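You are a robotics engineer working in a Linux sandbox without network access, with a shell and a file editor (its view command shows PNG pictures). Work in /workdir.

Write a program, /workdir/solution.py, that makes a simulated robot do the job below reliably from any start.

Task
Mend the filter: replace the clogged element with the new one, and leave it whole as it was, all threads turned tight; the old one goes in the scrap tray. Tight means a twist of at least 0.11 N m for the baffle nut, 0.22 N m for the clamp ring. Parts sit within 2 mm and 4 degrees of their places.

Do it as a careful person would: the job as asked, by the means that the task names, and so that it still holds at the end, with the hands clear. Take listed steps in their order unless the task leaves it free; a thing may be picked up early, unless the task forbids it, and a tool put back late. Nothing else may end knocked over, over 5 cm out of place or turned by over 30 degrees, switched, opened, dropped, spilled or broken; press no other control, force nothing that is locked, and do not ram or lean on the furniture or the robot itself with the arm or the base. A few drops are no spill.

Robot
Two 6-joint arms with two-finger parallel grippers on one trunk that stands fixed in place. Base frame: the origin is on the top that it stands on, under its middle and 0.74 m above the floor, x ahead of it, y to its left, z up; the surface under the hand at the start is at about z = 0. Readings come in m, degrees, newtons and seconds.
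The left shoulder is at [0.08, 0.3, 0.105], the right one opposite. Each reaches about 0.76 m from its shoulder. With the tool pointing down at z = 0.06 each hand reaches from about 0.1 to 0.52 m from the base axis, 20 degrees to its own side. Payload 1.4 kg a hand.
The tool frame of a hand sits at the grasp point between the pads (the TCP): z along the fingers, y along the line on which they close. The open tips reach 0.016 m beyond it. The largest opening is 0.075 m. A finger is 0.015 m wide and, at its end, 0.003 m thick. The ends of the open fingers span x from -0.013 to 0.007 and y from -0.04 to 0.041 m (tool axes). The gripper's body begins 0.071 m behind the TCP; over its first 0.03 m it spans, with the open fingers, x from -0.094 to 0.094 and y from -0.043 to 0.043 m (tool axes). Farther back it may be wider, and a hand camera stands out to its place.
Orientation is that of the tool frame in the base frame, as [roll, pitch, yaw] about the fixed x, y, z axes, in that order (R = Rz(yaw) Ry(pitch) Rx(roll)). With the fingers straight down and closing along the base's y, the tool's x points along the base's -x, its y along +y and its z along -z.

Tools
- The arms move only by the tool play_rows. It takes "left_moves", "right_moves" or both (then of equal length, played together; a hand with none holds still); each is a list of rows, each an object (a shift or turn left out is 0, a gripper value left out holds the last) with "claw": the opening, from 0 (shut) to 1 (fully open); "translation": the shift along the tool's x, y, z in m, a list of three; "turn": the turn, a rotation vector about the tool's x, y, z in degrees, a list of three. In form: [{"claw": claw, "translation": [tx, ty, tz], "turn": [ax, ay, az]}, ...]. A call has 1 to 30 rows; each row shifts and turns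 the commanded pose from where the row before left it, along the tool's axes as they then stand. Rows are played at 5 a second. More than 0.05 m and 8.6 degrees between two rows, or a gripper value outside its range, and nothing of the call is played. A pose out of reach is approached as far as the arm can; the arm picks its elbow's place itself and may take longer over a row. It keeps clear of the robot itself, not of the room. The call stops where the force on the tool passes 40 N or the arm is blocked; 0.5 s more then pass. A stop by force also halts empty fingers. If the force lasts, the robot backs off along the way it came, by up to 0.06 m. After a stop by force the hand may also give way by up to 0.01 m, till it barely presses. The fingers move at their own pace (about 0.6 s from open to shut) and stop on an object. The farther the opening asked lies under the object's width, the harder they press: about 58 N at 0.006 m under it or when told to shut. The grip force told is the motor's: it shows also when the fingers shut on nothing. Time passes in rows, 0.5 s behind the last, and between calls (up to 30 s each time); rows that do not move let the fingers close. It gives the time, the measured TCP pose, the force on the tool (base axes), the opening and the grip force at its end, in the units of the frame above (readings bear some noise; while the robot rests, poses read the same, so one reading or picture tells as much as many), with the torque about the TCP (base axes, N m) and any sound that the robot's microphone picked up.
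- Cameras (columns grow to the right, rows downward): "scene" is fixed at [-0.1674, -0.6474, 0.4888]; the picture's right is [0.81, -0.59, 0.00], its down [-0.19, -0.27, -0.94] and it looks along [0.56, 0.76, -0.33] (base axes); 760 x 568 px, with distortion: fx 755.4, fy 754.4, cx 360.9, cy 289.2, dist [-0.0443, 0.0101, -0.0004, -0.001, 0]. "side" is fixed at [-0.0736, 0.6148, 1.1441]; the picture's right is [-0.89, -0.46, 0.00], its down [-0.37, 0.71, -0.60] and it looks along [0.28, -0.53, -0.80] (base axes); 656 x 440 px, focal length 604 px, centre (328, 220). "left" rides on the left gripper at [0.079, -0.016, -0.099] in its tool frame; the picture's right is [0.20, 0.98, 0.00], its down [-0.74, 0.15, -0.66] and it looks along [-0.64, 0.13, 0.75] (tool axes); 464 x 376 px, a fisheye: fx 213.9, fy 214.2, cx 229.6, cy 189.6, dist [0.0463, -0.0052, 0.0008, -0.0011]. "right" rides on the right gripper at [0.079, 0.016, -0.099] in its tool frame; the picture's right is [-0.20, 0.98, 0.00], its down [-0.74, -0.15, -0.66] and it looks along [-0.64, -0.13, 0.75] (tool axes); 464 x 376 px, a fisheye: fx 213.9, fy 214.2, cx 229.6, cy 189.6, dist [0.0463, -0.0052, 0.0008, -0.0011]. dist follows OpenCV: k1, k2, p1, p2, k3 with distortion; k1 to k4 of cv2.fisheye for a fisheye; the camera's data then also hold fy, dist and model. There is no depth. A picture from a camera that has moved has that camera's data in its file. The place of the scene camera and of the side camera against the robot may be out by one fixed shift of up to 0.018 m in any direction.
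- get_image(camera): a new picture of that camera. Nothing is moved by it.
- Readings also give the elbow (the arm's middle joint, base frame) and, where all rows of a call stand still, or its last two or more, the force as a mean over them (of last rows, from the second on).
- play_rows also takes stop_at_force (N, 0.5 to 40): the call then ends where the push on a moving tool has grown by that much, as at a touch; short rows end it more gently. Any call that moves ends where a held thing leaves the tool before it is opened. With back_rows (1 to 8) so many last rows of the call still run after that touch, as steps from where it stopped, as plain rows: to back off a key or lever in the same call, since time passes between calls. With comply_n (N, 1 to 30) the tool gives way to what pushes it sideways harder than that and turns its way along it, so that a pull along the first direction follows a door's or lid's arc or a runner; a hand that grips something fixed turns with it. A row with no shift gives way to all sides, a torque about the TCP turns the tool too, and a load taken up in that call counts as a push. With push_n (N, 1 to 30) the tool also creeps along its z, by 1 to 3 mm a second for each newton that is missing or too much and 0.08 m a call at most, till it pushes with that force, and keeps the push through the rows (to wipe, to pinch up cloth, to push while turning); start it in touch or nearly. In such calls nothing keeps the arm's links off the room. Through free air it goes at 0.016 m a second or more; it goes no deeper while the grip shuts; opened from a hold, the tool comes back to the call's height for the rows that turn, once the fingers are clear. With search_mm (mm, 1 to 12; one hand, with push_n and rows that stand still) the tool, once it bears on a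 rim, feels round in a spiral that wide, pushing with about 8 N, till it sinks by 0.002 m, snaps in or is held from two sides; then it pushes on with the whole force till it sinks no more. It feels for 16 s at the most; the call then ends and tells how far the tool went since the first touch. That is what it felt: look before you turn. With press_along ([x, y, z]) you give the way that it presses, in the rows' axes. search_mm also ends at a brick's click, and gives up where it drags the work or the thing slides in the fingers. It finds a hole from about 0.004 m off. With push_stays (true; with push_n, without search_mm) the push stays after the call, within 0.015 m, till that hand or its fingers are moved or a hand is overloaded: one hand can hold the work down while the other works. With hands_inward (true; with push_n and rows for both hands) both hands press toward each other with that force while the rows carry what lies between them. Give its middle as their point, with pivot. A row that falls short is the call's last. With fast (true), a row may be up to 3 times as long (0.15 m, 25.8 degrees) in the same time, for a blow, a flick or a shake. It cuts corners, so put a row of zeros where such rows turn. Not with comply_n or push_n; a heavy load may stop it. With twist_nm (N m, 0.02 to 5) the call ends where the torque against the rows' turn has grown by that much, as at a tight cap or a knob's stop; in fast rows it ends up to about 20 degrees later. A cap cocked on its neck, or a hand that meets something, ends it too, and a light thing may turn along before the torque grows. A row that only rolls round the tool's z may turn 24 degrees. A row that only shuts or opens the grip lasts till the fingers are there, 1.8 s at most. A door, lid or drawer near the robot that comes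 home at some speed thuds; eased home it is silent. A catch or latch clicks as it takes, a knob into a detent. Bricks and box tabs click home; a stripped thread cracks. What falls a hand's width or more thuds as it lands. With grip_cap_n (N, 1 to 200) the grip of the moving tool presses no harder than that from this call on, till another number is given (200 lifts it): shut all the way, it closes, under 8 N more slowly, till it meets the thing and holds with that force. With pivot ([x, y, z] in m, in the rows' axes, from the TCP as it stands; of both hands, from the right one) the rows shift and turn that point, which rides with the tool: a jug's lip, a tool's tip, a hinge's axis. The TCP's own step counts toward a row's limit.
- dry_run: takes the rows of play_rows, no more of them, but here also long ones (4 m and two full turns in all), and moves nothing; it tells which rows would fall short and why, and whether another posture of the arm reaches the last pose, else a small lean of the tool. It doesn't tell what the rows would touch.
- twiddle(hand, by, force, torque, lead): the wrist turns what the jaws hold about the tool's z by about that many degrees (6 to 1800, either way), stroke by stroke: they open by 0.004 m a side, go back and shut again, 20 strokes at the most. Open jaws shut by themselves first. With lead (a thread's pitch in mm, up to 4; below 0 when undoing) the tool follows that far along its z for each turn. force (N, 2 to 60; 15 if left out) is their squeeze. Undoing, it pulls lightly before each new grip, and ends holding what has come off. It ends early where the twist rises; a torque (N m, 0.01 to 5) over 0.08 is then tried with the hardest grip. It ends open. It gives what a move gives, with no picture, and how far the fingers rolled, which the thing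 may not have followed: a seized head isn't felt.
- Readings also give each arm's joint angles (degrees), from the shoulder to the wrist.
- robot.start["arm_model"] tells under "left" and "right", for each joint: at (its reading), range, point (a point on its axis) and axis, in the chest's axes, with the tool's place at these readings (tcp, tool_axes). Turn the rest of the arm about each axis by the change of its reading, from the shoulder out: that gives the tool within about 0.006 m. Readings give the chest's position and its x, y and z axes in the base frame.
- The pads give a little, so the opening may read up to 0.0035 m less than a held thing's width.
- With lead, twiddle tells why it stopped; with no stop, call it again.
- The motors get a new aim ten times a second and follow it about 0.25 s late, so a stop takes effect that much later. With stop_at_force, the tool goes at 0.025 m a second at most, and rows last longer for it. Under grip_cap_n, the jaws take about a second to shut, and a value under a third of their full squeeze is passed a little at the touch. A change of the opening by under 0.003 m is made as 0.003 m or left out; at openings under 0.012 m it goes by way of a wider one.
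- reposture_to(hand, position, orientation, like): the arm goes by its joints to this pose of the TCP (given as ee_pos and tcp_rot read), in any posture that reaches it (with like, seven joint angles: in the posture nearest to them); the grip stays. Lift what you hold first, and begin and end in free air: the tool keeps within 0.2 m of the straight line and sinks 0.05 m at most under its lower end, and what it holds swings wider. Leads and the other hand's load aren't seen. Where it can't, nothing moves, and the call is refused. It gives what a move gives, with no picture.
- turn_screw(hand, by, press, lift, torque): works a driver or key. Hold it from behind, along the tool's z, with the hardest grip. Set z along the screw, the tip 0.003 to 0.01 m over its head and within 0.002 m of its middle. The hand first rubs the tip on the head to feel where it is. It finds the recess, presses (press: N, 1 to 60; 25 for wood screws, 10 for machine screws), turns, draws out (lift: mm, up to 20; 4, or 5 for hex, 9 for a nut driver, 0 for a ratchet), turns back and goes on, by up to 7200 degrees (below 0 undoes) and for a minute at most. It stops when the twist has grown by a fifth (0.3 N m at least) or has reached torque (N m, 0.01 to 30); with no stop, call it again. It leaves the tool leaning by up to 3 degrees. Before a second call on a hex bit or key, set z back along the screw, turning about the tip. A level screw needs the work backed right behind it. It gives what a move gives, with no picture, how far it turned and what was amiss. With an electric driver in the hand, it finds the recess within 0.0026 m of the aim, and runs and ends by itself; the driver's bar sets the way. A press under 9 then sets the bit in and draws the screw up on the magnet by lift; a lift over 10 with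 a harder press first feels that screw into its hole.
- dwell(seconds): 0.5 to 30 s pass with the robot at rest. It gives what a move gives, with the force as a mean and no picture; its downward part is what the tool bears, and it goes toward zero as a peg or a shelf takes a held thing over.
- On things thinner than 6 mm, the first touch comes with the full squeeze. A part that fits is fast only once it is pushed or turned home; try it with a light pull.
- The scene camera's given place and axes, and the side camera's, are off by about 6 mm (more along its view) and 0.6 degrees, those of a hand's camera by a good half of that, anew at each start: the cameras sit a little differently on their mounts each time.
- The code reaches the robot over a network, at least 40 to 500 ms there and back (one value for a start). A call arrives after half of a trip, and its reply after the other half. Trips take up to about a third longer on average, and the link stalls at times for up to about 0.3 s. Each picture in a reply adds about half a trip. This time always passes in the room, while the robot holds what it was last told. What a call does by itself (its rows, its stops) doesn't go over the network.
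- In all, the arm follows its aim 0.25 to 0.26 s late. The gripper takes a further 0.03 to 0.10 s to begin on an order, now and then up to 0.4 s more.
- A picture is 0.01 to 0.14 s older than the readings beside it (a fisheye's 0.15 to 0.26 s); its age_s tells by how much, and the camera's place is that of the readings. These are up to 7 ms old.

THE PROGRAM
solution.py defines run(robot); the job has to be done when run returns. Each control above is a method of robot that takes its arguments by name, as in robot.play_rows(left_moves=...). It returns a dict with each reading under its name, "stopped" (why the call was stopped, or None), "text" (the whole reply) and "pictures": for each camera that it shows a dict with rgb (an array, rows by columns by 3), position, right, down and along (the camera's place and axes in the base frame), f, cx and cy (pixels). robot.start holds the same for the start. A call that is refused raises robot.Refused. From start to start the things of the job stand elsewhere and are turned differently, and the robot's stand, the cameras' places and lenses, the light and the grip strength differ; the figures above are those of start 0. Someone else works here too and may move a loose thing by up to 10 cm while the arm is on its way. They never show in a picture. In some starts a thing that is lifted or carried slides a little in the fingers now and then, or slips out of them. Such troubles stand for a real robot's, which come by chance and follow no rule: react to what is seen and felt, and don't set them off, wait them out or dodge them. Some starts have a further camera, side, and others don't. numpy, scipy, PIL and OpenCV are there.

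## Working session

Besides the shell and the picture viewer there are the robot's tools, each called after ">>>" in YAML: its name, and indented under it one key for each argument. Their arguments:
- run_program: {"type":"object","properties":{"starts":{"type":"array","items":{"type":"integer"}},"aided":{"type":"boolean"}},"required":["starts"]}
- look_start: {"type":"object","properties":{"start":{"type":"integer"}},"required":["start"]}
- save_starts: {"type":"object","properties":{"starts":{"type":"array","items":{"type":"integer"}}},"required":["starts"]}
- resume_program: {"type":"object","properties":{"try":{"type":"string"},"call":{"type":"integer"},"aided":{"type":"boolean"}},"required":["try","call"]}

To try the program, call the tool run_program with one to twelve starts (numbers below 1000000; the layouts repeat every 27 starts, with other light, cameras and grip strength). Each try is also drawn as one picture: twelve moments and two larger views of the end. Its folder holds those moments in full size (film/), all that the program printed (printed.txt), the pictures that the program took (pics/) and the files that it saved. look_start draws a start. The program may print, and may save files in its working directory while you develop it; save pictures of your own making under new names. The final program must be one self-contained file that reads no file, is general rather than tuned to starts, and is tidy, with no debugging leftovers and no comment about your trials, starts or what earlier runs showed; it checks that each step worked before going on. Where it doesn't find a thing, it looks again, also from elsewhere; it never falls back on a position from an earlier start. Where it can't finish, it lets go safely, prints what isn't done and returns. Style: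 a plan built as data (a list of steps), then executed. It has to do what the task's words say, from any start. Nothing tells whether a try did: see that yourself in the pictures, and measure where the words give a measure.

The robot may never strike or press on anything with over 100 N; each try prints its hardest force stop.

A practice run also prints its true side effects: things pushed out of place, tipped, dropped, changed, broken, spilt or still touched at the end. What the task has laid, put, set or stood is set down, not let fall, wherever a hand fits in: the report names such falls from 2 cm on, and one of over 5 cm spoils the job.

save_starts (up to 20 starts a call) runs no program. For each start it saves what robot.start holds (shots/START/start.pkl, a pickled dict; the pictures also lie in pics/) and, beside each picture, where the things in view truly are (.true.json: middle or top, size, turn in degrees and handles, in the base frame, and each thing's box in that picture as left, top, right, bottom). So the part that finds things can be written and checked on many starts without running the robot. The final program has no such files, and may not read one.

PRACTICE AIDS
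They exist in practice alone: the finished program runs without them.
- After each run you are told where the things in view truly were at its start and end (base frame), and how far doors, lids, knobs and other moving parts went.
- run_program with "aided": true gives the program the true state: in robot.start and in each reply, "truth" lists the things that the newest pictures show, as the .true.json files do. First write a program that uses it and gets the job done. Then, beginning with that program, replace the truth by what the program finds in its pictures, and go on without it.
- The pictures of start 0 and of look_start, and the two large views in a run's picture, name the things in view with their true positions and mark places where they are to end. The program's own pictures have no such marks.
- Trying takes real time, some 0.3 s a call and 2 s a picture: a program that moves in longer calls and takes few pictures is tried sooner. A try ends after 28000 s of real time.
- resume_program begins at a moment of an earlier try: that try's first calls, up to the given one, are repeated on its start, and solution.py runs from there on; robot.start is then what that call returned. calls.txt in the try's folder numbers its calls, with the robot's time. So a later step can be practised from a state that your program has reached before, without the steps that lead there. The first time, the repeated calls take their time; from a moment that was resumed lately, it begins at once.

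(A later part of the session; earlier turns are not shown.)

```bash
cd /workdir; python3 -c "
import pickle,json,glob
for s in range(40):
    d=pickle.load(open(f'shots/{s}/start.pkl','rb'))
    th={}
    for f in glob.glob(f'shots/{s}/pics/*.true.json'):
        for t in json.load(open(f))['things']: th[t['name']]=t
    def c(n): 
        t=th.get(n)
        return (t['centre'],t['yaw']) if t else None
    print(s,list(d['pictures']),'bowl',c('filter bowl'),'new',c('new element'),'tray',c('scrap tray'),'leaf',c('filter leaflet'), sorted(set(th)-{'filter bowl','new element','scrap tray','filter leaflet','scrap','baffle nut','clamp ring','clogged element'}))
print()
for s in range(40):
    d=pickle.load(open(f'shots/{s}/start.pkl','rb'))
    th={}
    for f in glob.glob(f'shots/{s}/pics/*.true.json'):
        for t in json.load(open(f))['things']: th[t['name']]=t
    print(s,[(th[n]['size'],th[n]['foot_top_z']) if n in th else None for n in ['filter bowl','baffle nut','clamp ring','clogged element','new element']])
for s in range(40):
    d=pickle.load(open(f'shots/{s}/start.pkl','rb'))
    print(s,d['left_ee_pos'],d['right_ee_pos'],d['chest position'],[(c,p['position'],p['rgb'].shape[:2],p['f']) for c,p in d['pictures'].items() if c in('scene',)],[(p['rgb'].shape[:2],p['f'],p.get('model')) for c,p in d['pictures'].items() if c in('right',)])
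"; python3 -c "import numpy,scipy,cv2,PIL;print(numpy.__version__,scipy.__version__,cv2.__version__,PIL.__version__)"; python3 -c "import matplotlib" ; python3 -c "import torch"; python3 -c "import sklearn"
```

```text
0 ['scene', 'right', 'left', 'side'] bowl ([0.26, -0.05, 0.098], -90.0) new ([0.388, -0.193, 0.018], 177.0) tray ([0.177, 0.148, 0.015], -95.0) leaf ([0.589, -0.05, 0.234], -90.0) []
1 ['scene', 'right', 'left', 'side'] bowl ([0.26, 0.1, 0.098], -90.0) new ([0.339, -0.025, 0.018], 115.0) tray ([0.27, 0.277, 0.015], -96.0) leaf ([0.589, 0.1, 0.234], -90.0) []
2 ['scene', 'right', 'left', 'side'] bowl ([0.26, 0.0, 0.098], -90.0) new ([0.128, 0.024, 0.018], -143.0) tray ([0.241, 0.21, 0.015], -63.0) leaf ([0.589, 0.0, 0.234], -90.0) []
3 ['scene', 'right', 'left', 'side'] bowl ([0.26, 0.0, 0.098], -90.0) new ([0.145, -0.058, 0.018], -115.0) tray ([0.185, 0.177, 0.015], -101.0) leaf ([0.589, 0.0, 0.234], -90.0) []
4 ['scene', 'right', 'left', 'side'] bowl ([0.26, 0.05, 0.098], -90.0) new ([0.375, 0.122, 0.018], 174.0) tray ([0.311, 0.309, 0.015], -101.0) leaf ([0.589, 0.05, 0.234], -90.0) []
5 ['scene', 'right', 'left', 'side'] bowl ([0.26, -0.05, 0.098], -90.0) new ([0.302, -0.174, 0.018], -22.0) tray ([0.245, 0.244, 0.015], -74.0) leaf ([0.589, -0.05, 0.234], -90.0) []
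6 ['scene', 'right', 'left', 'side'] bowl ([0.21, -0.05, 0.098], -90.0) new ([0.329, -0.084, 0.018], 112.0) tray ([0.198, 0.204, 0.015], -108.0) leaf ([0.547, -0.048, 0.234], -89.0) []
7 ['scene', 'right', 'left', 'side'] bowl ([0.26, 0.1, 0.098], -90.0) new ([0.393, 0.047, 0.018], -101.0) tray ([0.265, 0.334, 0.015], -76.0) leaf ([0.582, 0.102, 0.234], -89.0) []
8 ['scene', 'right', 'left', 'side'] bowl ([0.21, -0.05, 0.098], -90.0) new ([0.283, -0.056, 0.018], -105.0) tray ([0.17, 0.135, 0.015], -81.0) leaf ([0.544, -0.043, 0.234], -90.0) []
9 ['scene', 'right', 'left', 'side'] bowl ([0.16, 0.1, 0.098], -90.0) new ([0.272, 0.036, 0.018], -165.0) tray ([0.264, 0.36, 0.015], -108.0) leaf ([0.485, 0.1, 0.234], -90.0) []
10 ['scene', 'right', 'left', 'side'] bowl ([0.21, 0.0, 0.098], -90.0) new ([0.306, -0.029, 0.018], 174.0) tray ([0.316, 0.154, 0.015], -70.0) leaf ([0.539, 0.0, 0.234], -90.0) []
11 ['scene', 'right', 'left', 'side'] bowl ([0.26, -0.05, 0.098], -90.0) new ([0.227, -0.166, 0.018], 146.0) tray ([0.362, 0.213, 0.015], -102.0) leaf ([0.589, -0.05, 0.234], -90.0) []
12 ['scene', 'right', 'left', 'side'] bowl ([0.26, -0.1, 0.098], -90.0) new ([0.228, -0.22, 0.018], -16.0) tray ([0.187, 0.15, 0.015], -63.0) leaf ([0.589, -0.1, 0.234], -90.0) []
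13 ['scene', 'right', 'left', 'side'] bowl ([0.16, 0.0, 0.098], -90.0) new ([0.052, -0.063, 0.018], -100.0) tray ([0.26, 0.214, 0.015], -94.0) leaf ([0.489, 0.0, 0.234], -90.0) []
14 ['scene', 'right', 'left', 'side'] bowl ([0.16, 0.0, 0.098], -90.0) new ([0.259, -0.147, 0.018], 137.0) tray ([0.257, 0.254, 0.015], -115.0) leaf ([0.481, -0.001, 0.234], -91.0) []
15 ['scene', 'right', 'left', 'side'] bowl ([0.26, 0.0, 0.098], -90.0) new ([0.172, -0.125, 0.018], -122.0) tray ([0.249, 0.193, 0.015], -128.0) leaf ([0.589, 0.0, 0.234], -90.0) []
16 ['scene', 'right', 'left', 'side'] bowl ([0.26, 0.05, 0.098], -90.0) new ([0.172, 0.129, 0.018], 85.0) tray ([0.256, 0.331, 0.015], -101.0) leaf ([0.589, 0.05, 0.234], -90.0) []
17 ['scene', 'right', 'left', 'side'] bowl ([0.26, 0.0, 0.098], -90.0) new ([0.073, -0.113, 0.018], 178.0) tray ([0.321, 0.176, 0.015], -101.0) leaf ([0.589, 0.0, 0.234], -90.0) []
18 ['scene', 'right', 'left', 'side'] bowl ([0.26, -0.1, 0.098], -90.0) new ([0.254, -0.261, 0.018], -58.0) tray ([0.329, 0.112, 0.015], -108.0) leaf ([0.589, -0.1, 0.234], -90.0) []
19 ['scene', 'right', 'left', 'side'] bowl ([0.26, 0.0, 0.098], -90.0) new ([0.188, -0.082, 0.018], -81.0) tray ([0.324, 0.229, 0.015], -98.0) leaf ([0.589, 0.0, 0.234], -90.0) []
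20 ['scene', 'right', 'left', 'side'] bowl ([0.21, -0.05, 0.098], -90.0) new ([0.301, -0.194, 0.018], 7.0) tray ([0.212, 0.191, 0.015], -108.0) leaf ([0.541, -0.05, 0.234], -89.0) []
21 ['scene', 'right', 'left', 'side'] bowl ([0.26, 0.0, 0.098], -90.0) new ([0.207, -0.168, 0.018], 94.0) tray ([0.255, 0.262, 0.015], -74.0) leaf ([0.589, 0.0, 0.234], -90.0) []
22 ['scene', 'right', 'left', 'side'] bowl ([0.26, 0.05, 0.098], -90.0) new ([0.217, -0.105, 0.018], 116.0) tray ([0.297, 0.346, 0.015], -79.0) leaf ([0.589, 0.05, 0.234], -90.0) []
23 ['scene', 'right', 'left', 'side'] bowl ([0.21, 0.0, 0.098], -90.0) new ([0.255, -0.118, 0.018], -132.0) tray ([0.314, 0.169, 0.015], -60.0) leaf ([0.539, 0.0, 0.234], -90.0) []
24 ['scene', 'right', 'left', 'side'] bowl ([0.26, 0.0, 0.098], -90.0) new ([0.269, -0.206, 0.018], -159.0) tray ([0.254, 0.175, 0.015], -98.0) leaf ([0.589, 0.0, 0.234], -90.0) []
25 ['scene', 'right', 'left', 'side'] bowl ([0.26, 0.0, 0.098], -90.0) new ([0.053, 0.103, 0.018], -130.0) tray ([0.347, 0.215, 0.015], -51.0) leaf ([0.578, -0.001, 0.234], -90.0) []
26 ['scene', 'right', 'left', 'side'] bowl ([0.26, 0.05, 0.098], -90.0) new ([0.373, -0.048, 0.018], -69.0) tray ([0.238, 0.254, 0.015], -75.0) leaf ([0.589, 0.05, 0.234], -90.0) []
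27 ['scene', 'right', 'left', 'side'] bowl ([0.26, -0.05, 0.098], -90.0) new ([0.388, -0.193, 0.018], 177.0) tray ([0.177, 0.148, 0.015], -95.0) leaf ([0.589, -0.05, 0.234], -90.0) []
28 ['scene', 'right', 'left', 'side'] bowl ([0.26, 0.1, 0.098], -90.0) new ([0.339, -0.025, 0.018], 115.0) tray ([0.27, 0.277, 0.015], -96.0) leaf ([0.589, 0.1, 0.234], -90.0) []
29 ['scene', 'right', 'left', 'side'] bowl ([0.26, 0.0, 0.098], -90.0) new ([0.128, 0.024, 0.018], -143.0) tray ([0.241, 0.21, 0.015], -63.0) leaf ([0.589, 0.0, 0.234], -90.0) []
30 ['scene', 'right', 'left', 'side'] bowl ([0.26, 0.0, 0.098], -90.0) new ([0.145, -0.058, 0.018], -115.0) tray ([0.185, 0.177, 0.015], -101.0) leaf ([0.589, 0.0, 0.234], -90.0) []
31 ['scene', 'right', 'left', 'side'] bowl ([0.26, 0.05, 0.098], -90.0) new ([0.375, 0.122, 0.018], 174.0) tray ([0.311, 0.309, 0.015], -101.0) leaf ([0.589, 0.05, 0.234], -90.0) []
32 ['scene', 'right', 'left', 'side'] bowl ([0.26, -0.05, 0.098], -90.0) new ([0.302, -0.174, 0.018], -22.0) tray ([0.245, 0.244, 0.015], -74.0) leaf ([0.589, -0.05, 0.234], -90.0) []
33 ['scene', 'right', 'left', 'side'] bowl ([0.21, -0.05, 0.098], -90.0) new ([0.329, -0.084, 0.018], 112.0) tray ([0.198, 0.204, 0.015], -108.0) leaf ([0.545, -0.048, 0.234], -89.0) []
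34 ['scene', 'right', 'left', 'side'] bowl ([0.26, 0.1, 0.098], -90.0) new ([0.393, 0.047, 0.018], -101.0) tray ([0.265, 0.334, 0.015], -76.0) leaf ([0.582, 0.102, 0.234], -89.0) []
35 ['scene', 'right', 'left', 'side'] bowl ([0.21, -0.05, 0.098], -90.0) new ([0.283, -0.056, 0.018], -105.0) tray ([0.17, 0.135, 0.015], -81.0) leaf ([0.545, -0.043, 0.234], -90.0) []
36 ['scene', 'right', 'left', 'side'] bowl ([0.16, 0.1, 0.098], -90.0) new ([0.272, 0.036, 0.018], -165.0) tray ([0.264, 0.36, 0.015], -108.0) leaf ([0.485, 0.1, 0.234], -90.0) []
37 ['scene', 'right', 'left', 'side'] bowl ([0.21, 0.0, 0.098], -90.0) new ([0.306, -0.029, 0.018], 174.0) tray ([0.316, 0.154, 0.015], -70.0) leaf ([0.539, 0.0, 0.234], -90.0) []
38 ['scene', 'right', 'left', 'side'] bowl ([0.26, -0.05, 0.098], -90.0) new ([0.227, -0.166, 0.018], 146.0) tray ([0.362, 0.213, 0.015], -102.0) leaf ([0.589, -0.05, 0.234], -90.0) []
39 ['scene', 'right', 'left', 'side'] bowl ([0.26, -0.1, 0.098], -90.0) new ([0.228, -0.22, 0.018], -16.0) tray ([0.187, 0.15, 0.015], -63.0) leaf ([0.589, -0.1, 0.234], -90.0) []

0 [([0.05, 0.05, 0.094], [0.051, 0.145]), ([0.032, 0.032, 0.015], [0.09, 0.105]), ([0.059, 0.059, 0.02], [0.047, 0.067]), ([0.028, 0.028, 0.036], [0.054, 0.09]), ([0.028, 0.028, 0.036], [0.0, 0.036])]
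1 [([0.05, 0.05, 0.094], [0.051, 0.145]), ([0.032, 0.032, 0.015], [0.09, 0.105]), ([0.059, 0.059, 0.02], [0.047, 0.067]), ([0.028, 0.028, 0.036], [0.054, 0.09]), ([0.028, 0.028, 0.036], [0.0, 0.036])]
2 [([0.05, 0.05, 0.094], [0.051, 0.145]), ([0.032, 0.032, 0.015], [0.09, 0.105]), ([0.059, 0.059, 0.02], [0.047, 0.067]), ([0.028, 0.028, 0.036], [0.054, 0.09]), ([0.028, 0.028, 0.036], [0.0, 0.036])]
3 [([0.05, 0.05, 0.094], [0.051, 0.145]), ([0.032, 0.032, 0.015], [0.09, 0.105]), ([0.059, 0.059, 0.02], [0.047, 0.067]), ([0.028, 0.028, 0.036], [0.054, 0.09]), ([0.028, 0.028, 0.036], [0.0, 0.036])]
4 [([0.05, 0.05, 0.094], [0.051, 0.145]), ([0.032, 0.032, 0.015], [0.09, 0.105]), ([0.059, 0.059, 0.02], [0.047, 0.067]), ([0.028, 0.028, 0.036], [0.054, 0.09]), ([0.028, 0.028, 0.036], [0.0, 0.036])]
5 [([0.05, 0.05, 0.094], [0.051, 0.145]), ([0.032, 0.032, 0.015], [0.09, 0.105]), ([0.059, 0.059, 0.02], [0.047, 0.067]), ([0.028, 0.028, 0.036], [0.054, 0.09]), ([0.028, 0.028, 0.036], [0.0, 0.036])]
6 [([0.05, 0.05, 0.094], [0.051, 0.145]), ([0.032, 0.032, 0.015], [0.09, 0.105]), ([0.059, 0.059, 0.02], [0.047, 0.067]), ([0.028, 0.028, 0.036], [0.054, 0.09]), ([0.028, 0.028, 0.036], [0.0, 0.036])]
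7 [([0.05, 0.05, 0.094], [0.051, 0.145]), ([0.032, 0.032, 0.015], [0.09, 0.105]), ([0.059, 0.059, 0.02], [0.047, 0.067]), ([0.028, 0.028, 0.036], [0.054, 0.09]), ([0.028, 0.028, 0.036], [0.0, 0.036])]
8 [([0.05, 0.05, 0.094], [0.051, 0.145]), ([0.032, 0.032, 0.015], [0.09, 0.105]), ([0.059, 0.059, 0.02], [0.047, 0.067]), ([0.028, 0.028, 0.036], [0.054, 0.09]), ([0.028, 0.028, 0.036], [0.0, 0.036])]
9 [([0.05, 0.05, 0.094], [0.051, 0.145]), ([0.032, 0.032, 0.015], [0.09, 0.105]), ([0.059, 0.059, 0.02], [0.047, 0.067]), ([0.028, 0.028, 0.036], [0.054, 0.09]), ([0.028, 0.028, 0.036], [0.0, 0.036])]
10 [([0.05, 0.05, 0.094], [0.051, 0.145]), ([0.032, 0.032, 0.015], [0.09, 0.105]), ([0.059, 0.059, 0.02], [0.047, 0.067]), ([0.028, 0.028, 0.036], [0.054, 0.09]), ([0.028, 0.028, 0.036], [0.0, 0.036])]
11 [([0.05, 0.05, 0.094], [0.051, 0.145]), ([0.032, 0.032, 0.015], [0.09, 0.105]), ([0.059, 0.059, 0.02], [0.047, 0.067]), ([0.028, 0.028, 0.036], [0.054, 0.09]), ([0.028, 0.028, 0.036], [0.0, 0.036])]
12 [([0.05, 0.05, 0.094], [0.051, 0.145]), ([0.032, 0.032, 0.015], [0.09, 0.105]), ([0.059, 0.059, 0.02], [0.047, 0.067]), ([0.028, 0.028, 0.036], [0.054, 0.09]), ([0.028, 0.028, 0.036], [0.0, 0.036])]
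13 [([0.05, 0.05, 0.094], [0.051, 0.145]), ([0.032, 0.032, 0.015], [0.09, 0.105]), ([0.059, 0.059, 0.02], [0.047, 0.067]), ([0.028, 0.028, 0.036], [0.054, 0.09]), ([0.028, 0.028, 0.036], [0.0, 0.036])]
14 [([0.05, 0.05, 0.094], [0.051, 0.145]), ([0.032, 0.032, 0.015], [0.09, 0.105]), ([0.059, 0.059, 0.02], [0.047, 0.067]), ([0.028, 0.028, 0.036], [0.054, 0.09]), ([0.028, 0.028, 0.036], [0.0, 0.036])]
15 [([0.05, 0.05, 0.094], [0.051, 0.145]), ([0.032, 0.032, 0.015], [0.09, 0.105]), ([0.059, 0.059, 0.02], [0.047, 0.067]), ([0.028, 0.028, 0.036], [0.054, 0.09]), ([0.028, 0.028, 0.036], [0.0, 0.036])]
16 [([0.05, 0.05, 0.094], [0.051, 0.145]), ([0.032, 0.032, 0.015], [0.09, 0.105]), ([0.059, 0.059, 0.02], [0.047, 0.067]), ([0.028, 0.028, 0.036], [0.054, 0.09]), ([0.028, 0.028, 0.036], [0.0, 0.036])]
17 [([0.05, 0.05, 0.094], [0.051, 0.145]), ([0.032, 0.032, 0.015], [0.09, 0.105]), ([0.059, 0.059, 0.02], [0.047, 0.067]), ([0.028, 0.028, 0.036], [0.054, 0.09]), ([0.028, 0.028, 0.036], [0.0, 0.036])]
18 [([0.05, 0.05, 0.094], [0.051, 0.145]), ([0.032, 0.032, 0.015], [0.09, 0.105]), ([0.059, 0.059, 0.02], [0.047, 0.067]), ([0.028, 0.028, 0.036], [0.054, 0.09]), ([0.028, 0.028, 0.036], [0.0, 0.036])]
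19 [([0.05, 0.05, 0.094], [0.051, 0.145]), ([0.032, 0.032, 0.015], [0.09, 0.105]), ([0.059, 0.059, 0.02], [0.047, 0.067]), ([0.028, 0.028, 0.036], [0.054, 0.09]), ([0.028, 0.028, 0.036], [0.0, 0.036])]
20 [([0.05, 0.05, 0.094], [0.051, 0.145]), ([0.032, 0.032, 0.015], [0.09, 0.105]), ([0.059, 0.059, 0.02], [0.047, 0.067]), ([0.028, 0.028, 0.036], [0.054, 0.09]), ([0.028, 0.028, 0.036], [0.0, 0.036])]
21 [([0.05, 0.05, 0.094], [0.051, 0.145]), ([0.032, 0.032, 0.015], [0.09, 0.105]), ([0.059, 0.059, 0.02], [0.047, 0.067]), ([0.028, 0.028, 0.036], [0.054, 0.09]), ([0.028, 0.028, 0.036], [0.0, 0.036])]
22 [([0.05, 0.05, 0.094], [0.051, 0.145]), ([0.032, 0.032, 0.015], [0.09, 0.105]), ([0.059, 0.059, 0.02], [0.047, 0.067]), ([0.028, 0.028, 0.036], [0.054, 0.09]), ([0.028, 0.028, 0.036], [0.0, 0.036])]
23 [([0.05, 0.05, 0.094], [0.051, 0.145]), ([0.032, 0.032, 0.015], [0.09, 0.105]), ([0.059, 0.059, 0.02], [0.047, 0.067]), ([0.028, 0.028, 0.036], [0.054, 0.09]), ([0.028, 0.028, 0.036], [0.0, 0.036])]
24 [([0.05, 0.05, 0.094], [0.051, 0.145]), ([0.032, 0.032, 0.015], [0.09, 0.105]), ([0.059, 0.059, 0.02], [0.047, 0.067]), ([0.028, 0.028, 0.036], [0.054, 0.09]), ([0.028, 0.028, 0.036], [0.0, 0.036])]
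25 [([0.05, 0.05, 0.094], [0.051, 0.145]), ([0.032, 0.032, 0.015], [0.09, 0.105]), ([0.059, 0.059, 0.02], [0.047, 0.067]), ([0.028, 0.028, 0.036], [0.054, 0.09]), ([0.028, 0.028, 0.036], [0.0, 0.036])]
26 [([0.05, 0.05, 0.094], [0.051, 0.145]), ([0.032, 0.032, 0.015], [0.09, 0.105]), ([0.059, 0.059, 0.02], [0.047, 0.067]), ([0.028, 0.028, 0.036], [0.054, 0.09]), ([0.028, 0.028, 0.036], [0.0, 0.036])]
27 [([0.05, 0.05, 0.094], [0.051, 0.145]), ([0.032, 0.032, 0.015], [0.09, 0.105]), ([0.059, 0.059, 0.02], [0.047, 0.067]), ([0.028, 0.028, 0.036], [0.054, 0.09]), ([0.028, 0.028, 0.036], [0.0, 0.036])]
28 [([0.05, 0.05, 0.094], [0.051, 0.145]), ([0.032, 0.032, 0.015], [0.09, 0.105]), ([0.059, 0.059, 0.02], [0.047, 0.067]), ([0.028, 0.028, 0.036], [0.054, 0.09]), ([0.028, 0.028, 0.036], [0.0, 0.036])]
29 [([0.05, 0.05, 0.094], [0.051, 0.145]), ([0.032, 0.032, 0.015], [0.09, 0.105]), ([0.059, 0.059, 0.02], [0.047, 0.067]), ([0.028, 0.028, 0.036], [0.054, 0.09]), ([0.028, 0.028, 0.036], [0.0, 0.036])]
30 [([0.05, 0.05, 0.094], [0.051, 0.145]), ([0.032, 0.032, 0.015], [0.09, 0.105]), ([0.059, 0.059, 0.02], [0.047, 0.067]), ([0.028, 0.028, 0.036], [0.054, 0.09]), ([0.028, 0.028, 0.036], [0.0, 0.036])]
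31 [([0.05, 0.05, 0.094], [0.051, 0.145]), ([0.032, 0.032, 0.015], [0.09, 0.105]), ([0.059, 0.059, 0.02], [0.047, 0.067]), ([0.028, 0.028, 0.036], [0.054, 0.09]), ([0.028, 0.028, 0.036], [0.0, 0.036])]
32 [([0.05, 0.05, 0.094], [0.051, 0.145]), ([0.032, 0.032, 0.015], [0.09, 0.105]), ([0.059, 0.059, 0.02], [0.047, 0.067]), ([0.028, 0.028, 0.036], [0.054, 0.09]), ([0.028, 0.028, 0.036], [0.0, 0.036])]
33 [([0.05, 0.05, 0.094], [0.051, 0.145]), ([0.032, 0.032, 0.015], [0.09, 0.105]), ([0.059, 0.059, 0.02], [0.047, 0.067]), ([0.028, 0.028, 0.036], [0.054, 0.09]), ([0.028, 0.028, 0.036], [0.0, 0.036])]
34 [([0.05, 0.05, 0.094], [0.051, 0.145]), ([0.032, 0.032, 0.015], [0.09, 0.105]), ([0.059, 0.059, 0.02], [0.047, 0.067]), ([0.028, 0.028, 0.036], [0.054, 0.09]), ([0.028, 0.028, 0.036], [0.0, 0.036])]
35 [([0.05, 0.05, 0.094], [0.051, 0.145]), ([0.032, 0.032, 0.015], [0.09, 0.105]), ([0.059, 0.059, 0.02], [0.047, 0.067]), ([0.028, 0.028, 0.036], [0.054, 0.09]), ([0.028, 0.028, 0.036], [0.0, 0.036])]
36 [([0.05, 0.05, 0.094], [0.051, 0.145]), ([0.032, 0.032, 0.015], [0.09, 0.105]), ([0.059, 0.059, 0.02], [0.047, 0.067]), ([0.028, 0.028, 0.036], [0.054, 0.09]), ([0.028, 0.028, 0.036], [0.0, 0.036])]
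37 [([0.05, 0.05, 0.094], [0.051, 0.145]), ([0.032, 0.032, 0.015], [0.09, 0.105]), ([0.059, 0.059, 0.02], [0.047, 0.067]), ([0.028, 0.028, 0.036], [0.054, 0.09]), ([0.028, 0.028, 0.036], [0.0, 0.036])]
38 [([0.05, 0.05, 0.094], [0.051, 0.145]), ([0.032, 0.032, 0.015], [0.09, 0.105]), ([0.059, 0.059, 0.02], [0.047, 0.067]), ([0.028, 0.028, 0.036], [0.054, 0.09]), ([0.028, 0.028, 0.036], [0.0, 0.036])]
39 [([0.05, 0.05, 0.094], [0.051, 0.145]), ([0.032, 0.032, 0.015], [0.09, 0.105]), ([0.059, 0.059, 0.02], [0.047, 0.067]), ([0.028, 0.028, 0.036], [0.054, 0.09]), ([0.028, 0.028, 0.036], [0.0, 0.036])]
0 [0.3975, 0.2932, 0.1059] [0.3981, -0.2929, 0.1207] [0.0001, 0.0, 0.105] [('scene', array([-0.1674, -0.6474,  0.4888]), (568, 760), 755.4)] [((376, 464), 213.9, 'fisheye')]
1 [0.3981, 0.293, 0.1076] [0.398, -0.2937, 0.1206] [0.0, 0.0001, 0.105] [('scene', array([-0.2382,  0.6061,  0.5156]), (568, 760), 642.6)] [((376, 464), 213.9, 'fisheye')]
2 [0.3981, 0.2932, 0.1131] [0.398, -0.2937, 0.1215] [0.0, -0.0001, 0.1051] [('scene', array([-0.3408, -0.5887,  0.3911]), (568, 760), 708.6)] [((376, 464), 213.9, 'fisheye')]
3 [0.3982, 0.2933, 0.1123] [0.3991, -0.2926, 0.1211] [-0.0001, -0.0, 0.105] [('scene', array([-0.8341, -1.0041,  0.8086]), (568, 760), 755.4)] [((376, 464), 213.9, 'fisheye')]
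4 [0.3976, 0.2937, 0.1085] [0.3987, -0.2927, 0.121] [-0.0, -0.0, 0.1048] [('scene', array([-0.3291, -0.5213,  0.398 ]), (568, 760), 755.4)] [((376, 464), 213.9, 'fisheye')]
5 [0.3975, 0.2929, 0.1122] [0.3981, -0.2931, 0.1213] [-0.0, 0.0001, 0.105] [('scene', array([ 0.3679, -0.7366,  0.4919]), (568, 760), 691.9)] [((376, 464), 213.9, 'fisheye')]
6 [0.3982, 0.2931, 0.1198] [0.387, -0.2204, 0.1271] [-0.0, -0.0001, 0.105] [('scene', array([-0.4736,  0.8984,  0.5279]), (568, 760), 755.4)] [((376, 464), 213.9, 'fisheye')]
7 [0.3973, 0.2935, 0.1093] [0.3993, -0.2937, 0.1207] [-0.0, -0.0003, 0.105] [('scene', array([0.3624, 0.881 , 0.3388]), (568, 760), 681.3)] [((376, 464), 213.9, 'fisheye')]
8 [0.3989, 0.2933, 0.1102] [0.3904, -0.2208, 0.1311] [-0.0, -0.0001, 0.1049] [('scene', array([-0.4849,  0.931 ,  0.4374]), (568, 760), 755.4)] [((376, 464), 213.9, 'fisheye')]
9 [0.3067, 0.2933, 0.1253] [0.3985, -0.294, 0.1229] [0.0, -0.0, 0.1049] [('scene', array([-0.4176, -0.5   ,  0.5607]), (568, 760), 729.3)] [((376, 464), 213.9, 'fisheye')]
10 [0.398, 0.2923, 0.1052] [0.3993, -0.2945, 0.1213] [-0.0001, -0.0002, 0.1052] [('scene', array([-0.5003,  0.8453,  0.5575]), (568, 760), 755.4)] [((376, 464), 213.9, 'fisheye')]
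11 [0.3982, 0.2938, 0.1132] [0.3981, -0.2931, 0.1213] [0.0002, 0.0001, 0.105] [('scene', array([-0.2469,  0.5886,  0.4434]), (568, 760), 701.5)] [((376, 464), 213.9, 'fisheye')]
12 [0.3978, 0.2934, 0.1131] [0.398, -0.2933, 0.1213] [-0.0001, 0.0001, 0.105] [('scene', array([-0.2587,  0.5823,  0.5303]), (568, 760), 740.1)] [((376, 464), 213.9, 'fisheye')]
13 [0.3977, 0.2931, 0.1149] [0.3983, -0.2939, 0.1228] [-0.0001, 0.0001, 0.1051] [('scene', array([-0.9479, -1.1859,  0.5035]), (568, 760), 755.4)] [((376, 464), 213.9, 'fisheye')]
14 [0.398, 0.2931, 0.1155] [0.3977, -0.2933, 0.1229] [0.0002, 0.0002, 0.1049] [('scene', array([0.4539, 1.1431, 0.4382]), (568, 760), 755.4)] [((376, 464), 213.9, 'fisheye')]
15 [0.3987, 0.2931, 0.1123] [0.3985, -0.2931, 0.1206] [-0.0002, -0.0001, 0.105] [('scene', array([0.3532, 0.7711, 0.3417]), (568, 760), 755.4)] [((376, 464), 213.9, 'fisheye')]
16 [0.3978, 0.2938, 0.1126] [0.3976, -0.2933, 0.1214] [-0.0, 0.0001, 0.1052] [('scene', array([-0.2448, -0.6329,  0.3784]), (568, 760), 684.2)] [((376, 464), 213.9, 'fisheye')]
17 [0.3982, 0.2922, 0.1114] [0.399, -0.2945, 0.1214] [-0.0002, -0.0, 0.1051] [('scene', array([-0.5696, -0.8393,  0.6031]), (568, 760), 755.4)] [((376, 464), 213.9, 'fisheye')]
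18 [0.3982, 0.2928, 0.1132] [0.3987, -0.2935, 0.1218] [0.0001, -0.0001, 0.1049] [('scene', array([ 0.3704, -0.7129,  0.5332]), (568, 760), 637.5)] [((376, 464), 213.9, 'fisheye')]
19 [0.3989, 0.2928, 0.1142] [0.398, -0.2949, 0.1222] [0.0002, 0.0, 0.1049] [('scene', array([-0.2182,  0.6459,  0.4111]), (568, 760), 670.4)] [((376, 464), 213.9, 'fisheye')]
20 [0.3982, 0.2933, 0.1239] [0.3857, -0.2206, 0.1297] [0.0, 0.0001, 0.1049] [('scene', array([-0.0673,  0.7285,  0.4645]), (568, 760), 625.2)] [((376, 464), 213.9, 'fisheye')]
21 [0.3986, 0.2931, 0.1141] [0.3975, -0.2936, 0.1223] [-0.0, 0.0, 0.105] [('scene', array([-0.5903,  0.8215,  0.4273]), (568, 760), 755.4)] [((376, 464), 213.9, 'fisheye')]
22 [0.3981, 0.2919, 0.1167] [0.3981, -0.293, 0.1237] [0.0, -0.0, 0.1051] [('scene', array([-0.7886, -1.0612,  0.7133]), (568, 760), 755.4)] [((376, 464), 213.9, 'fisheye')]
23 [0.3978, 0.2933, 0.1107] [0.3986, -0.2938, 0.1215] [-0.0, 0.0, 0.1052] [('scene', array([-0.5139,  0.8266,  0.5753]), (568, 760), 755.4)] [((376, 464), 213.9, 'fisheye')]
24 [0.398, 0.2938, 0.1123] [0.3986, -0.2938, 0.1209] [-0.0, -0.0002, 0.1049] [('scene', array([-1.076 , -1.5003,  0.534 ]), (568, 760), 755.4)] [((376, 464), 213.9, 'fisheye')]
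25 [0.3988, 0.2933, 0.1127] [0.399, -0.2928, 0.1217] [-0.0, 0.0, 0.1051] [('scene', array([-0.2357,  0.6676,  0.5436]), (568, 760), 684.2)] [((376, 464), 213.9, 'fisheye')]
26 [0.3989, 0.2931, 0.1124] [0.3992, -0.2927, 0.1214] [0.0001, 0.0001, 0.1051] [('scene', array([0.3688, 1.1261, 0.5352]), (568, 760), 755.4)] [((376, 464), 213.9, 'fisheye')]
27 [0.398, 0.293, 0.1057] [0.3981, -0.293, 0.1205] [0.0001, 0.0, 0.1049] [('scene', array([-0.1869, -0.618 ,  0.5276]), (568, 760), 755.4)] [((376, 464), 213.9, 'fisheye')]
28 [0.398, 0.293, 0.1078] [0.398, -0.2938, 0.1204] [-0.0001, -0.0, 0.105] [('scene', array([-0.2387, -0.5981,  0.4066]), (568, 760), 755.4)] [((376, 464), 213.9, 'fisheye')]
29 [0.3983, 0.2935, 0.113] [0.3981, -0.2937, 0.1216] [-0.0001, 0.0, 0.1048] [('scene', array([-0.488 , -0.9064,  0.4761]), (568, 760), 755.4)] [((376, 464), 213.9, 'fisheye')]
30 [0.3981, 0.2934, 0.112] [0.3988, -0.2928, 0.1208] [0.0001, 0.0002, 0.1049] [('scene', array([-0.5953, -0.8164,  0.4158]), (568, 760), 755.4)] [((376, 464), 213.9, 'fisheye')]
31 [0.3976, 0.2937, 0.1086] [0.3987, -0.2928, 0.121] [-0.0001, 0.0, 0.1048] [('scene', array([-0.4772, -0.8367,  0.5117]), (568, 760), 755.4)] [((376, 464), 213.9, 'fisheye')]
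32 [0.3977, 0.2926, 0.1121] [0.3983, -0.293, 0.1211] [-0.0001, -0.0002, 0.105] [('scene', array([ 0.2967, -0.7276,  0.5369]), (568, 760), 704.0)] [((376, 464), 213.9, 'fisheye')]
33 [0.3983, 0.2932, 0.1198] [0.3869, -0.2206, 0.1269] [-0.0002, -0.0001, 0.1051] [('scene', array([0.2282, 0.7924, 0.4286]), (568, 760), 693.2)] [((376, 464), 213.9, 'fisheye')]
34 [0.3972, 0.2935, 0.1092] [0.3994, -0.2938, 0.1205] [0.0, 0.0002, 0.105] [('scene', array([0.06  , 0.8461, 0.441 ]), (568, 760), 577.7)] [((376, 464), 213.9, 'fisheye')]
35 [0.3985, 0.2933, 0.1103] [0.3899, -0.221, 0.1307] [0.0, -0.0001, 0.1049] [('scene', array([-0.6234, -0.7511,  0.3869]), (568, 760), 755.4)] [((376, 464), 213.9, 'fisheye')]
36 [0.3067, 0.2932, 0.1252] [0.3984, -0.2939, 0.1231] [-0.0, 0.0, 0.1049] [('scene', array([-0.6564, -0.7649,  0.6067]), (568, 760), 755.4)] [((376, 464), 213.9, 'fisheye')]
37 [0.3979, 0.2924, 0.1054] [0.3994, -0.2947, 0.1214] [-0.0001, -0.0, 0.1049] [('scene', array([-0.7456, -1.0994,  0.7718]), (568, 760), 755.4)] [((376, 464), 213.9, 'fisheye')]
38 [0.398, 0.2938, 0.1132] [0.3979, -0.2931, 0.1211] [0.0002, 0.0001, 0.105] [('scene', array([-0.1776,  0.6642,  0.3488]), (568, 760), 692.4)] [((376, 464), 213.9, 'fisheye')]
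39 [0.3974, 0.2933, 0.1128] [0.3978, -0.2933, 0.1212] [0.0001, 0.0001, 0.1049] [('scene', array([0.0866, 1.1421, 0.383 ]), (568, 760), 755.4)] [((376, 464), 213.9, 'fisheye')]
2.3.5 1.16.1 4.12.0 12.3.0Traceback (most recent call last):
  File "<string>", line 1, in <module>
    import matplotlib
ModuleNotFoundError: No module named 'matplotlib'
Traceback (most recent call last):
  File "<string>", line 1, in <module>
    import torch
ModuleNotFoundError: No module named 'torch'
Traceback (most recent call last):
  File "<string>", line 1, in <module>
    import sklearn
ModuleNotFoundError: No module named 'sklearn'
```

```bash
cd /workdir; mkdir -p v; python3 -c "
import pickle,json,cv2,numpy as np
ims=[]
for s in [1,2,5,7,15,16,19,25,34,38,20,11]:
    d=pickle.load(open(f'shots/{s}/start.pkl','rb'))
    im=d['pictures']['scene']['rgb']
    T=json.load(open(f'shots/{s}/pics/000_scene.true.json'))['things']
    b=[t for t in T if t['name']=='clamp ring']
    if not b: continue
    b=b[0]['box']; cx,cy=(b[0]+b[2])//2,(b[1]+b[3])//2-15
    P=np.pad(im,((80,80),(80,80),(0,0)))
    c=P[cy:cy+160,cx+10:cx+150]
    ims.append(cv2.resize(c,None,fx=2.6,fy=2.6,interpolation=cv2.INTER_CUBIC))
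M=np.vstack([np.hstack(ims[i:i+4]) for i in range(0,12,4)])
cv2.imwrite('v/a.png',M[...,::-1])
ims=[]
for s in [1,2,5,7,15,16,19,25,34,38,20,11]:
    d=pickle.load(open(f'shots/{s}/start.pkl','rb'))
    ims.append(cv2.resize(d['pictures']['scene']['rgb'],None,fx=.6,fy=.6,interpolation=cv2.INTER_AREA))
M=np.vstack([np.hstack(ims[i:i+4]) for i in range(0,12,4)])
cv2.imwrite('v/b.png',M[...,::-1])
"
```

```text
(no output)
```

View /workdir/v/a.png

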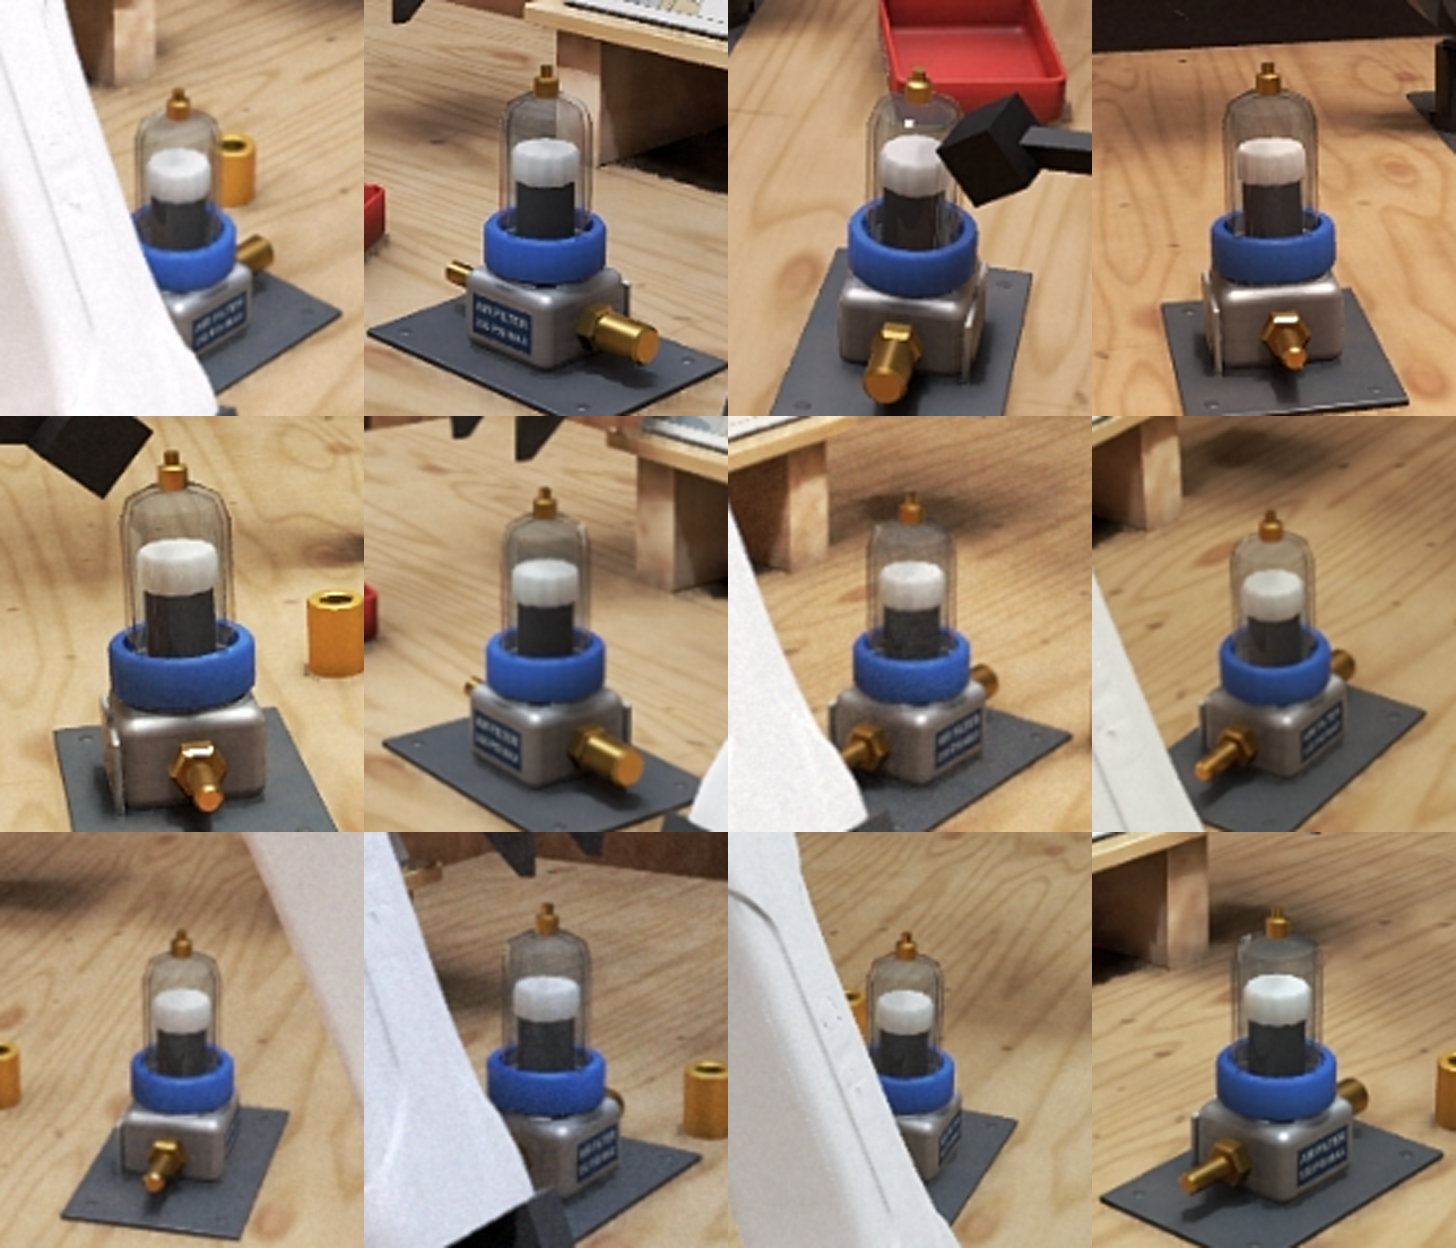

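View /workdir/v/b.png

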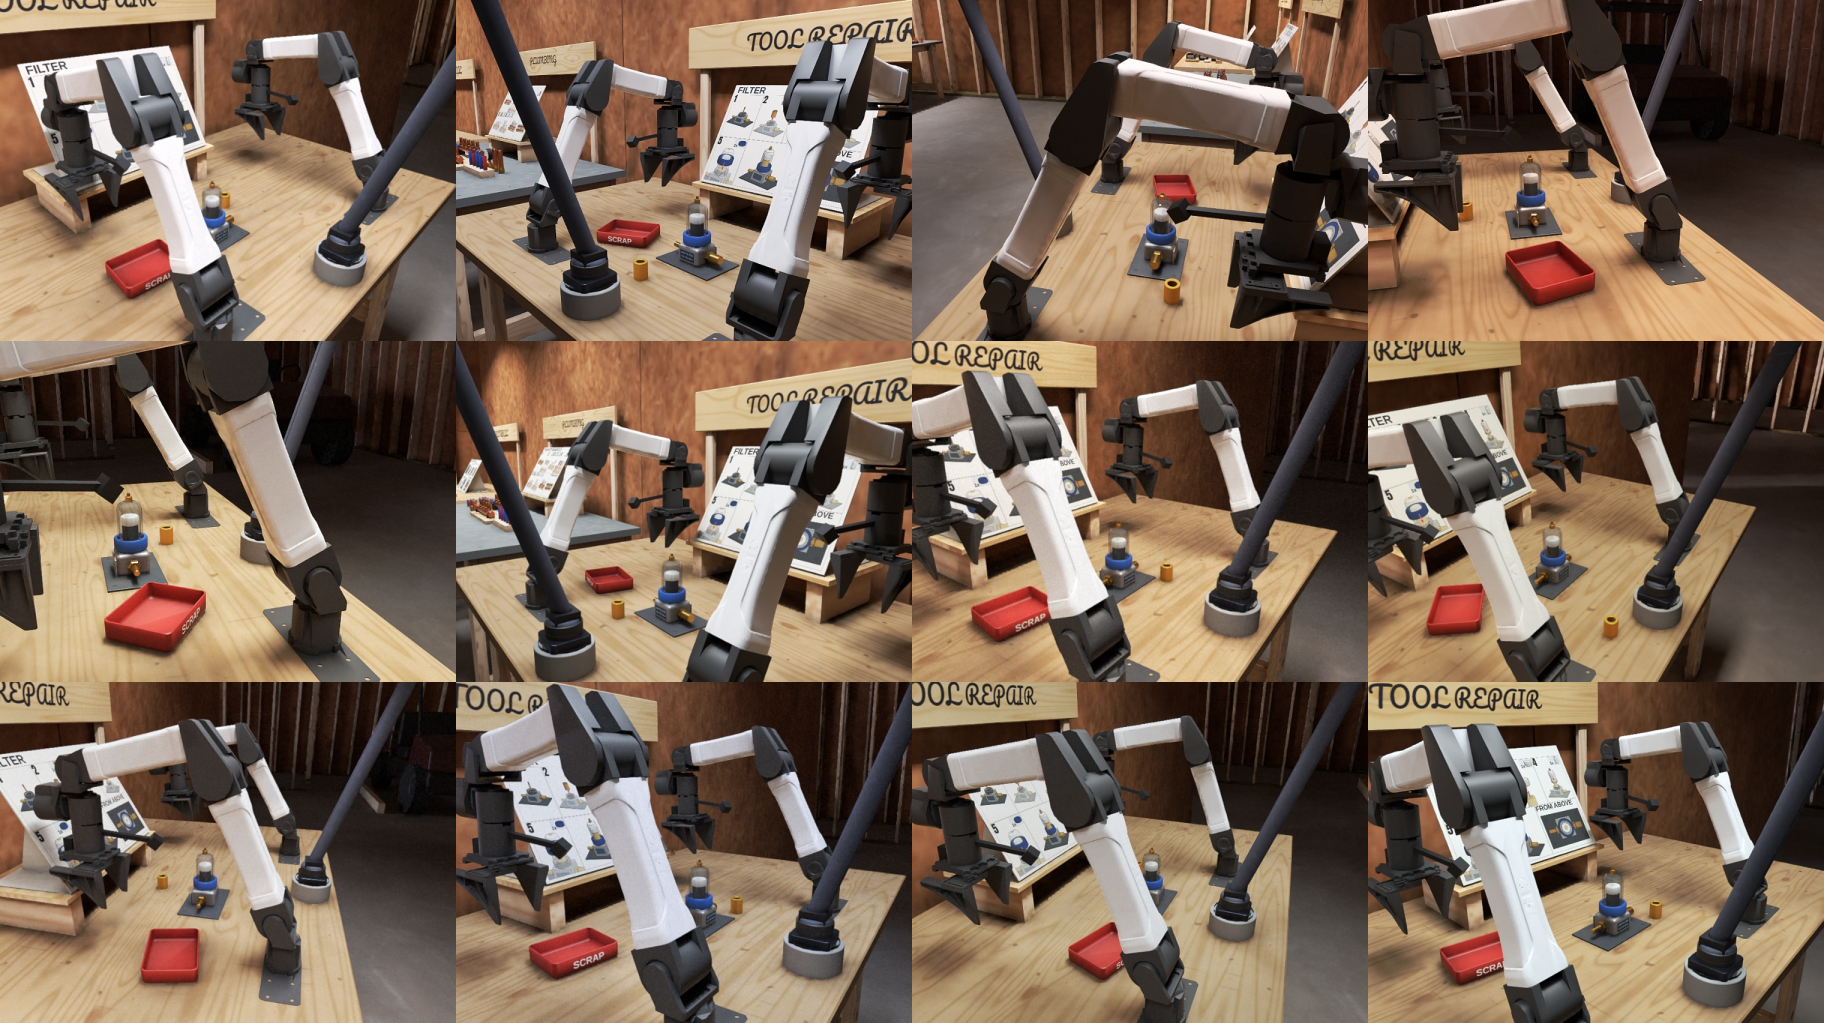

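```bash
cd /workdir; python3 -c "
import pickle,json,cv2,numpy as np
best=[]
for s in range(40):
    for c in ['scene','side']:
        T=json.load(open(f'shots/{s}/pics/000_{c}.true.json'))['things']
        b=[t for t in T if t['name']=='filter leaflet']
        if b:
            b=b[0]['box']; best.append((s,c,b))
ims=[]
for s,c,b in best:
    if c=='side' and s<12:
        d=pickle.load(open(f'shots/{s}/start.pkl','rb'))
        im=d['pictures'][c]['rgb']
        print(s,d['pictures'][c]['position'])
        ims.append(cv2.resize(im,None,fx=.7,fy=.7,interpolation=cv2.INTER_AREA))
M=np.vstack([np.hstack(ims[i:i+4]) for i in range(0,12,4)])
cv2.imwrite('v/b.png',M[...,::-1])
"
```

```text
Traceback (most recent call last):
  File "<string>", line 9, in <module>
    b=b[0]['box']; best.append((s,c,b))
      ~~~~^^^^^^^
KeyError: 'box'
```

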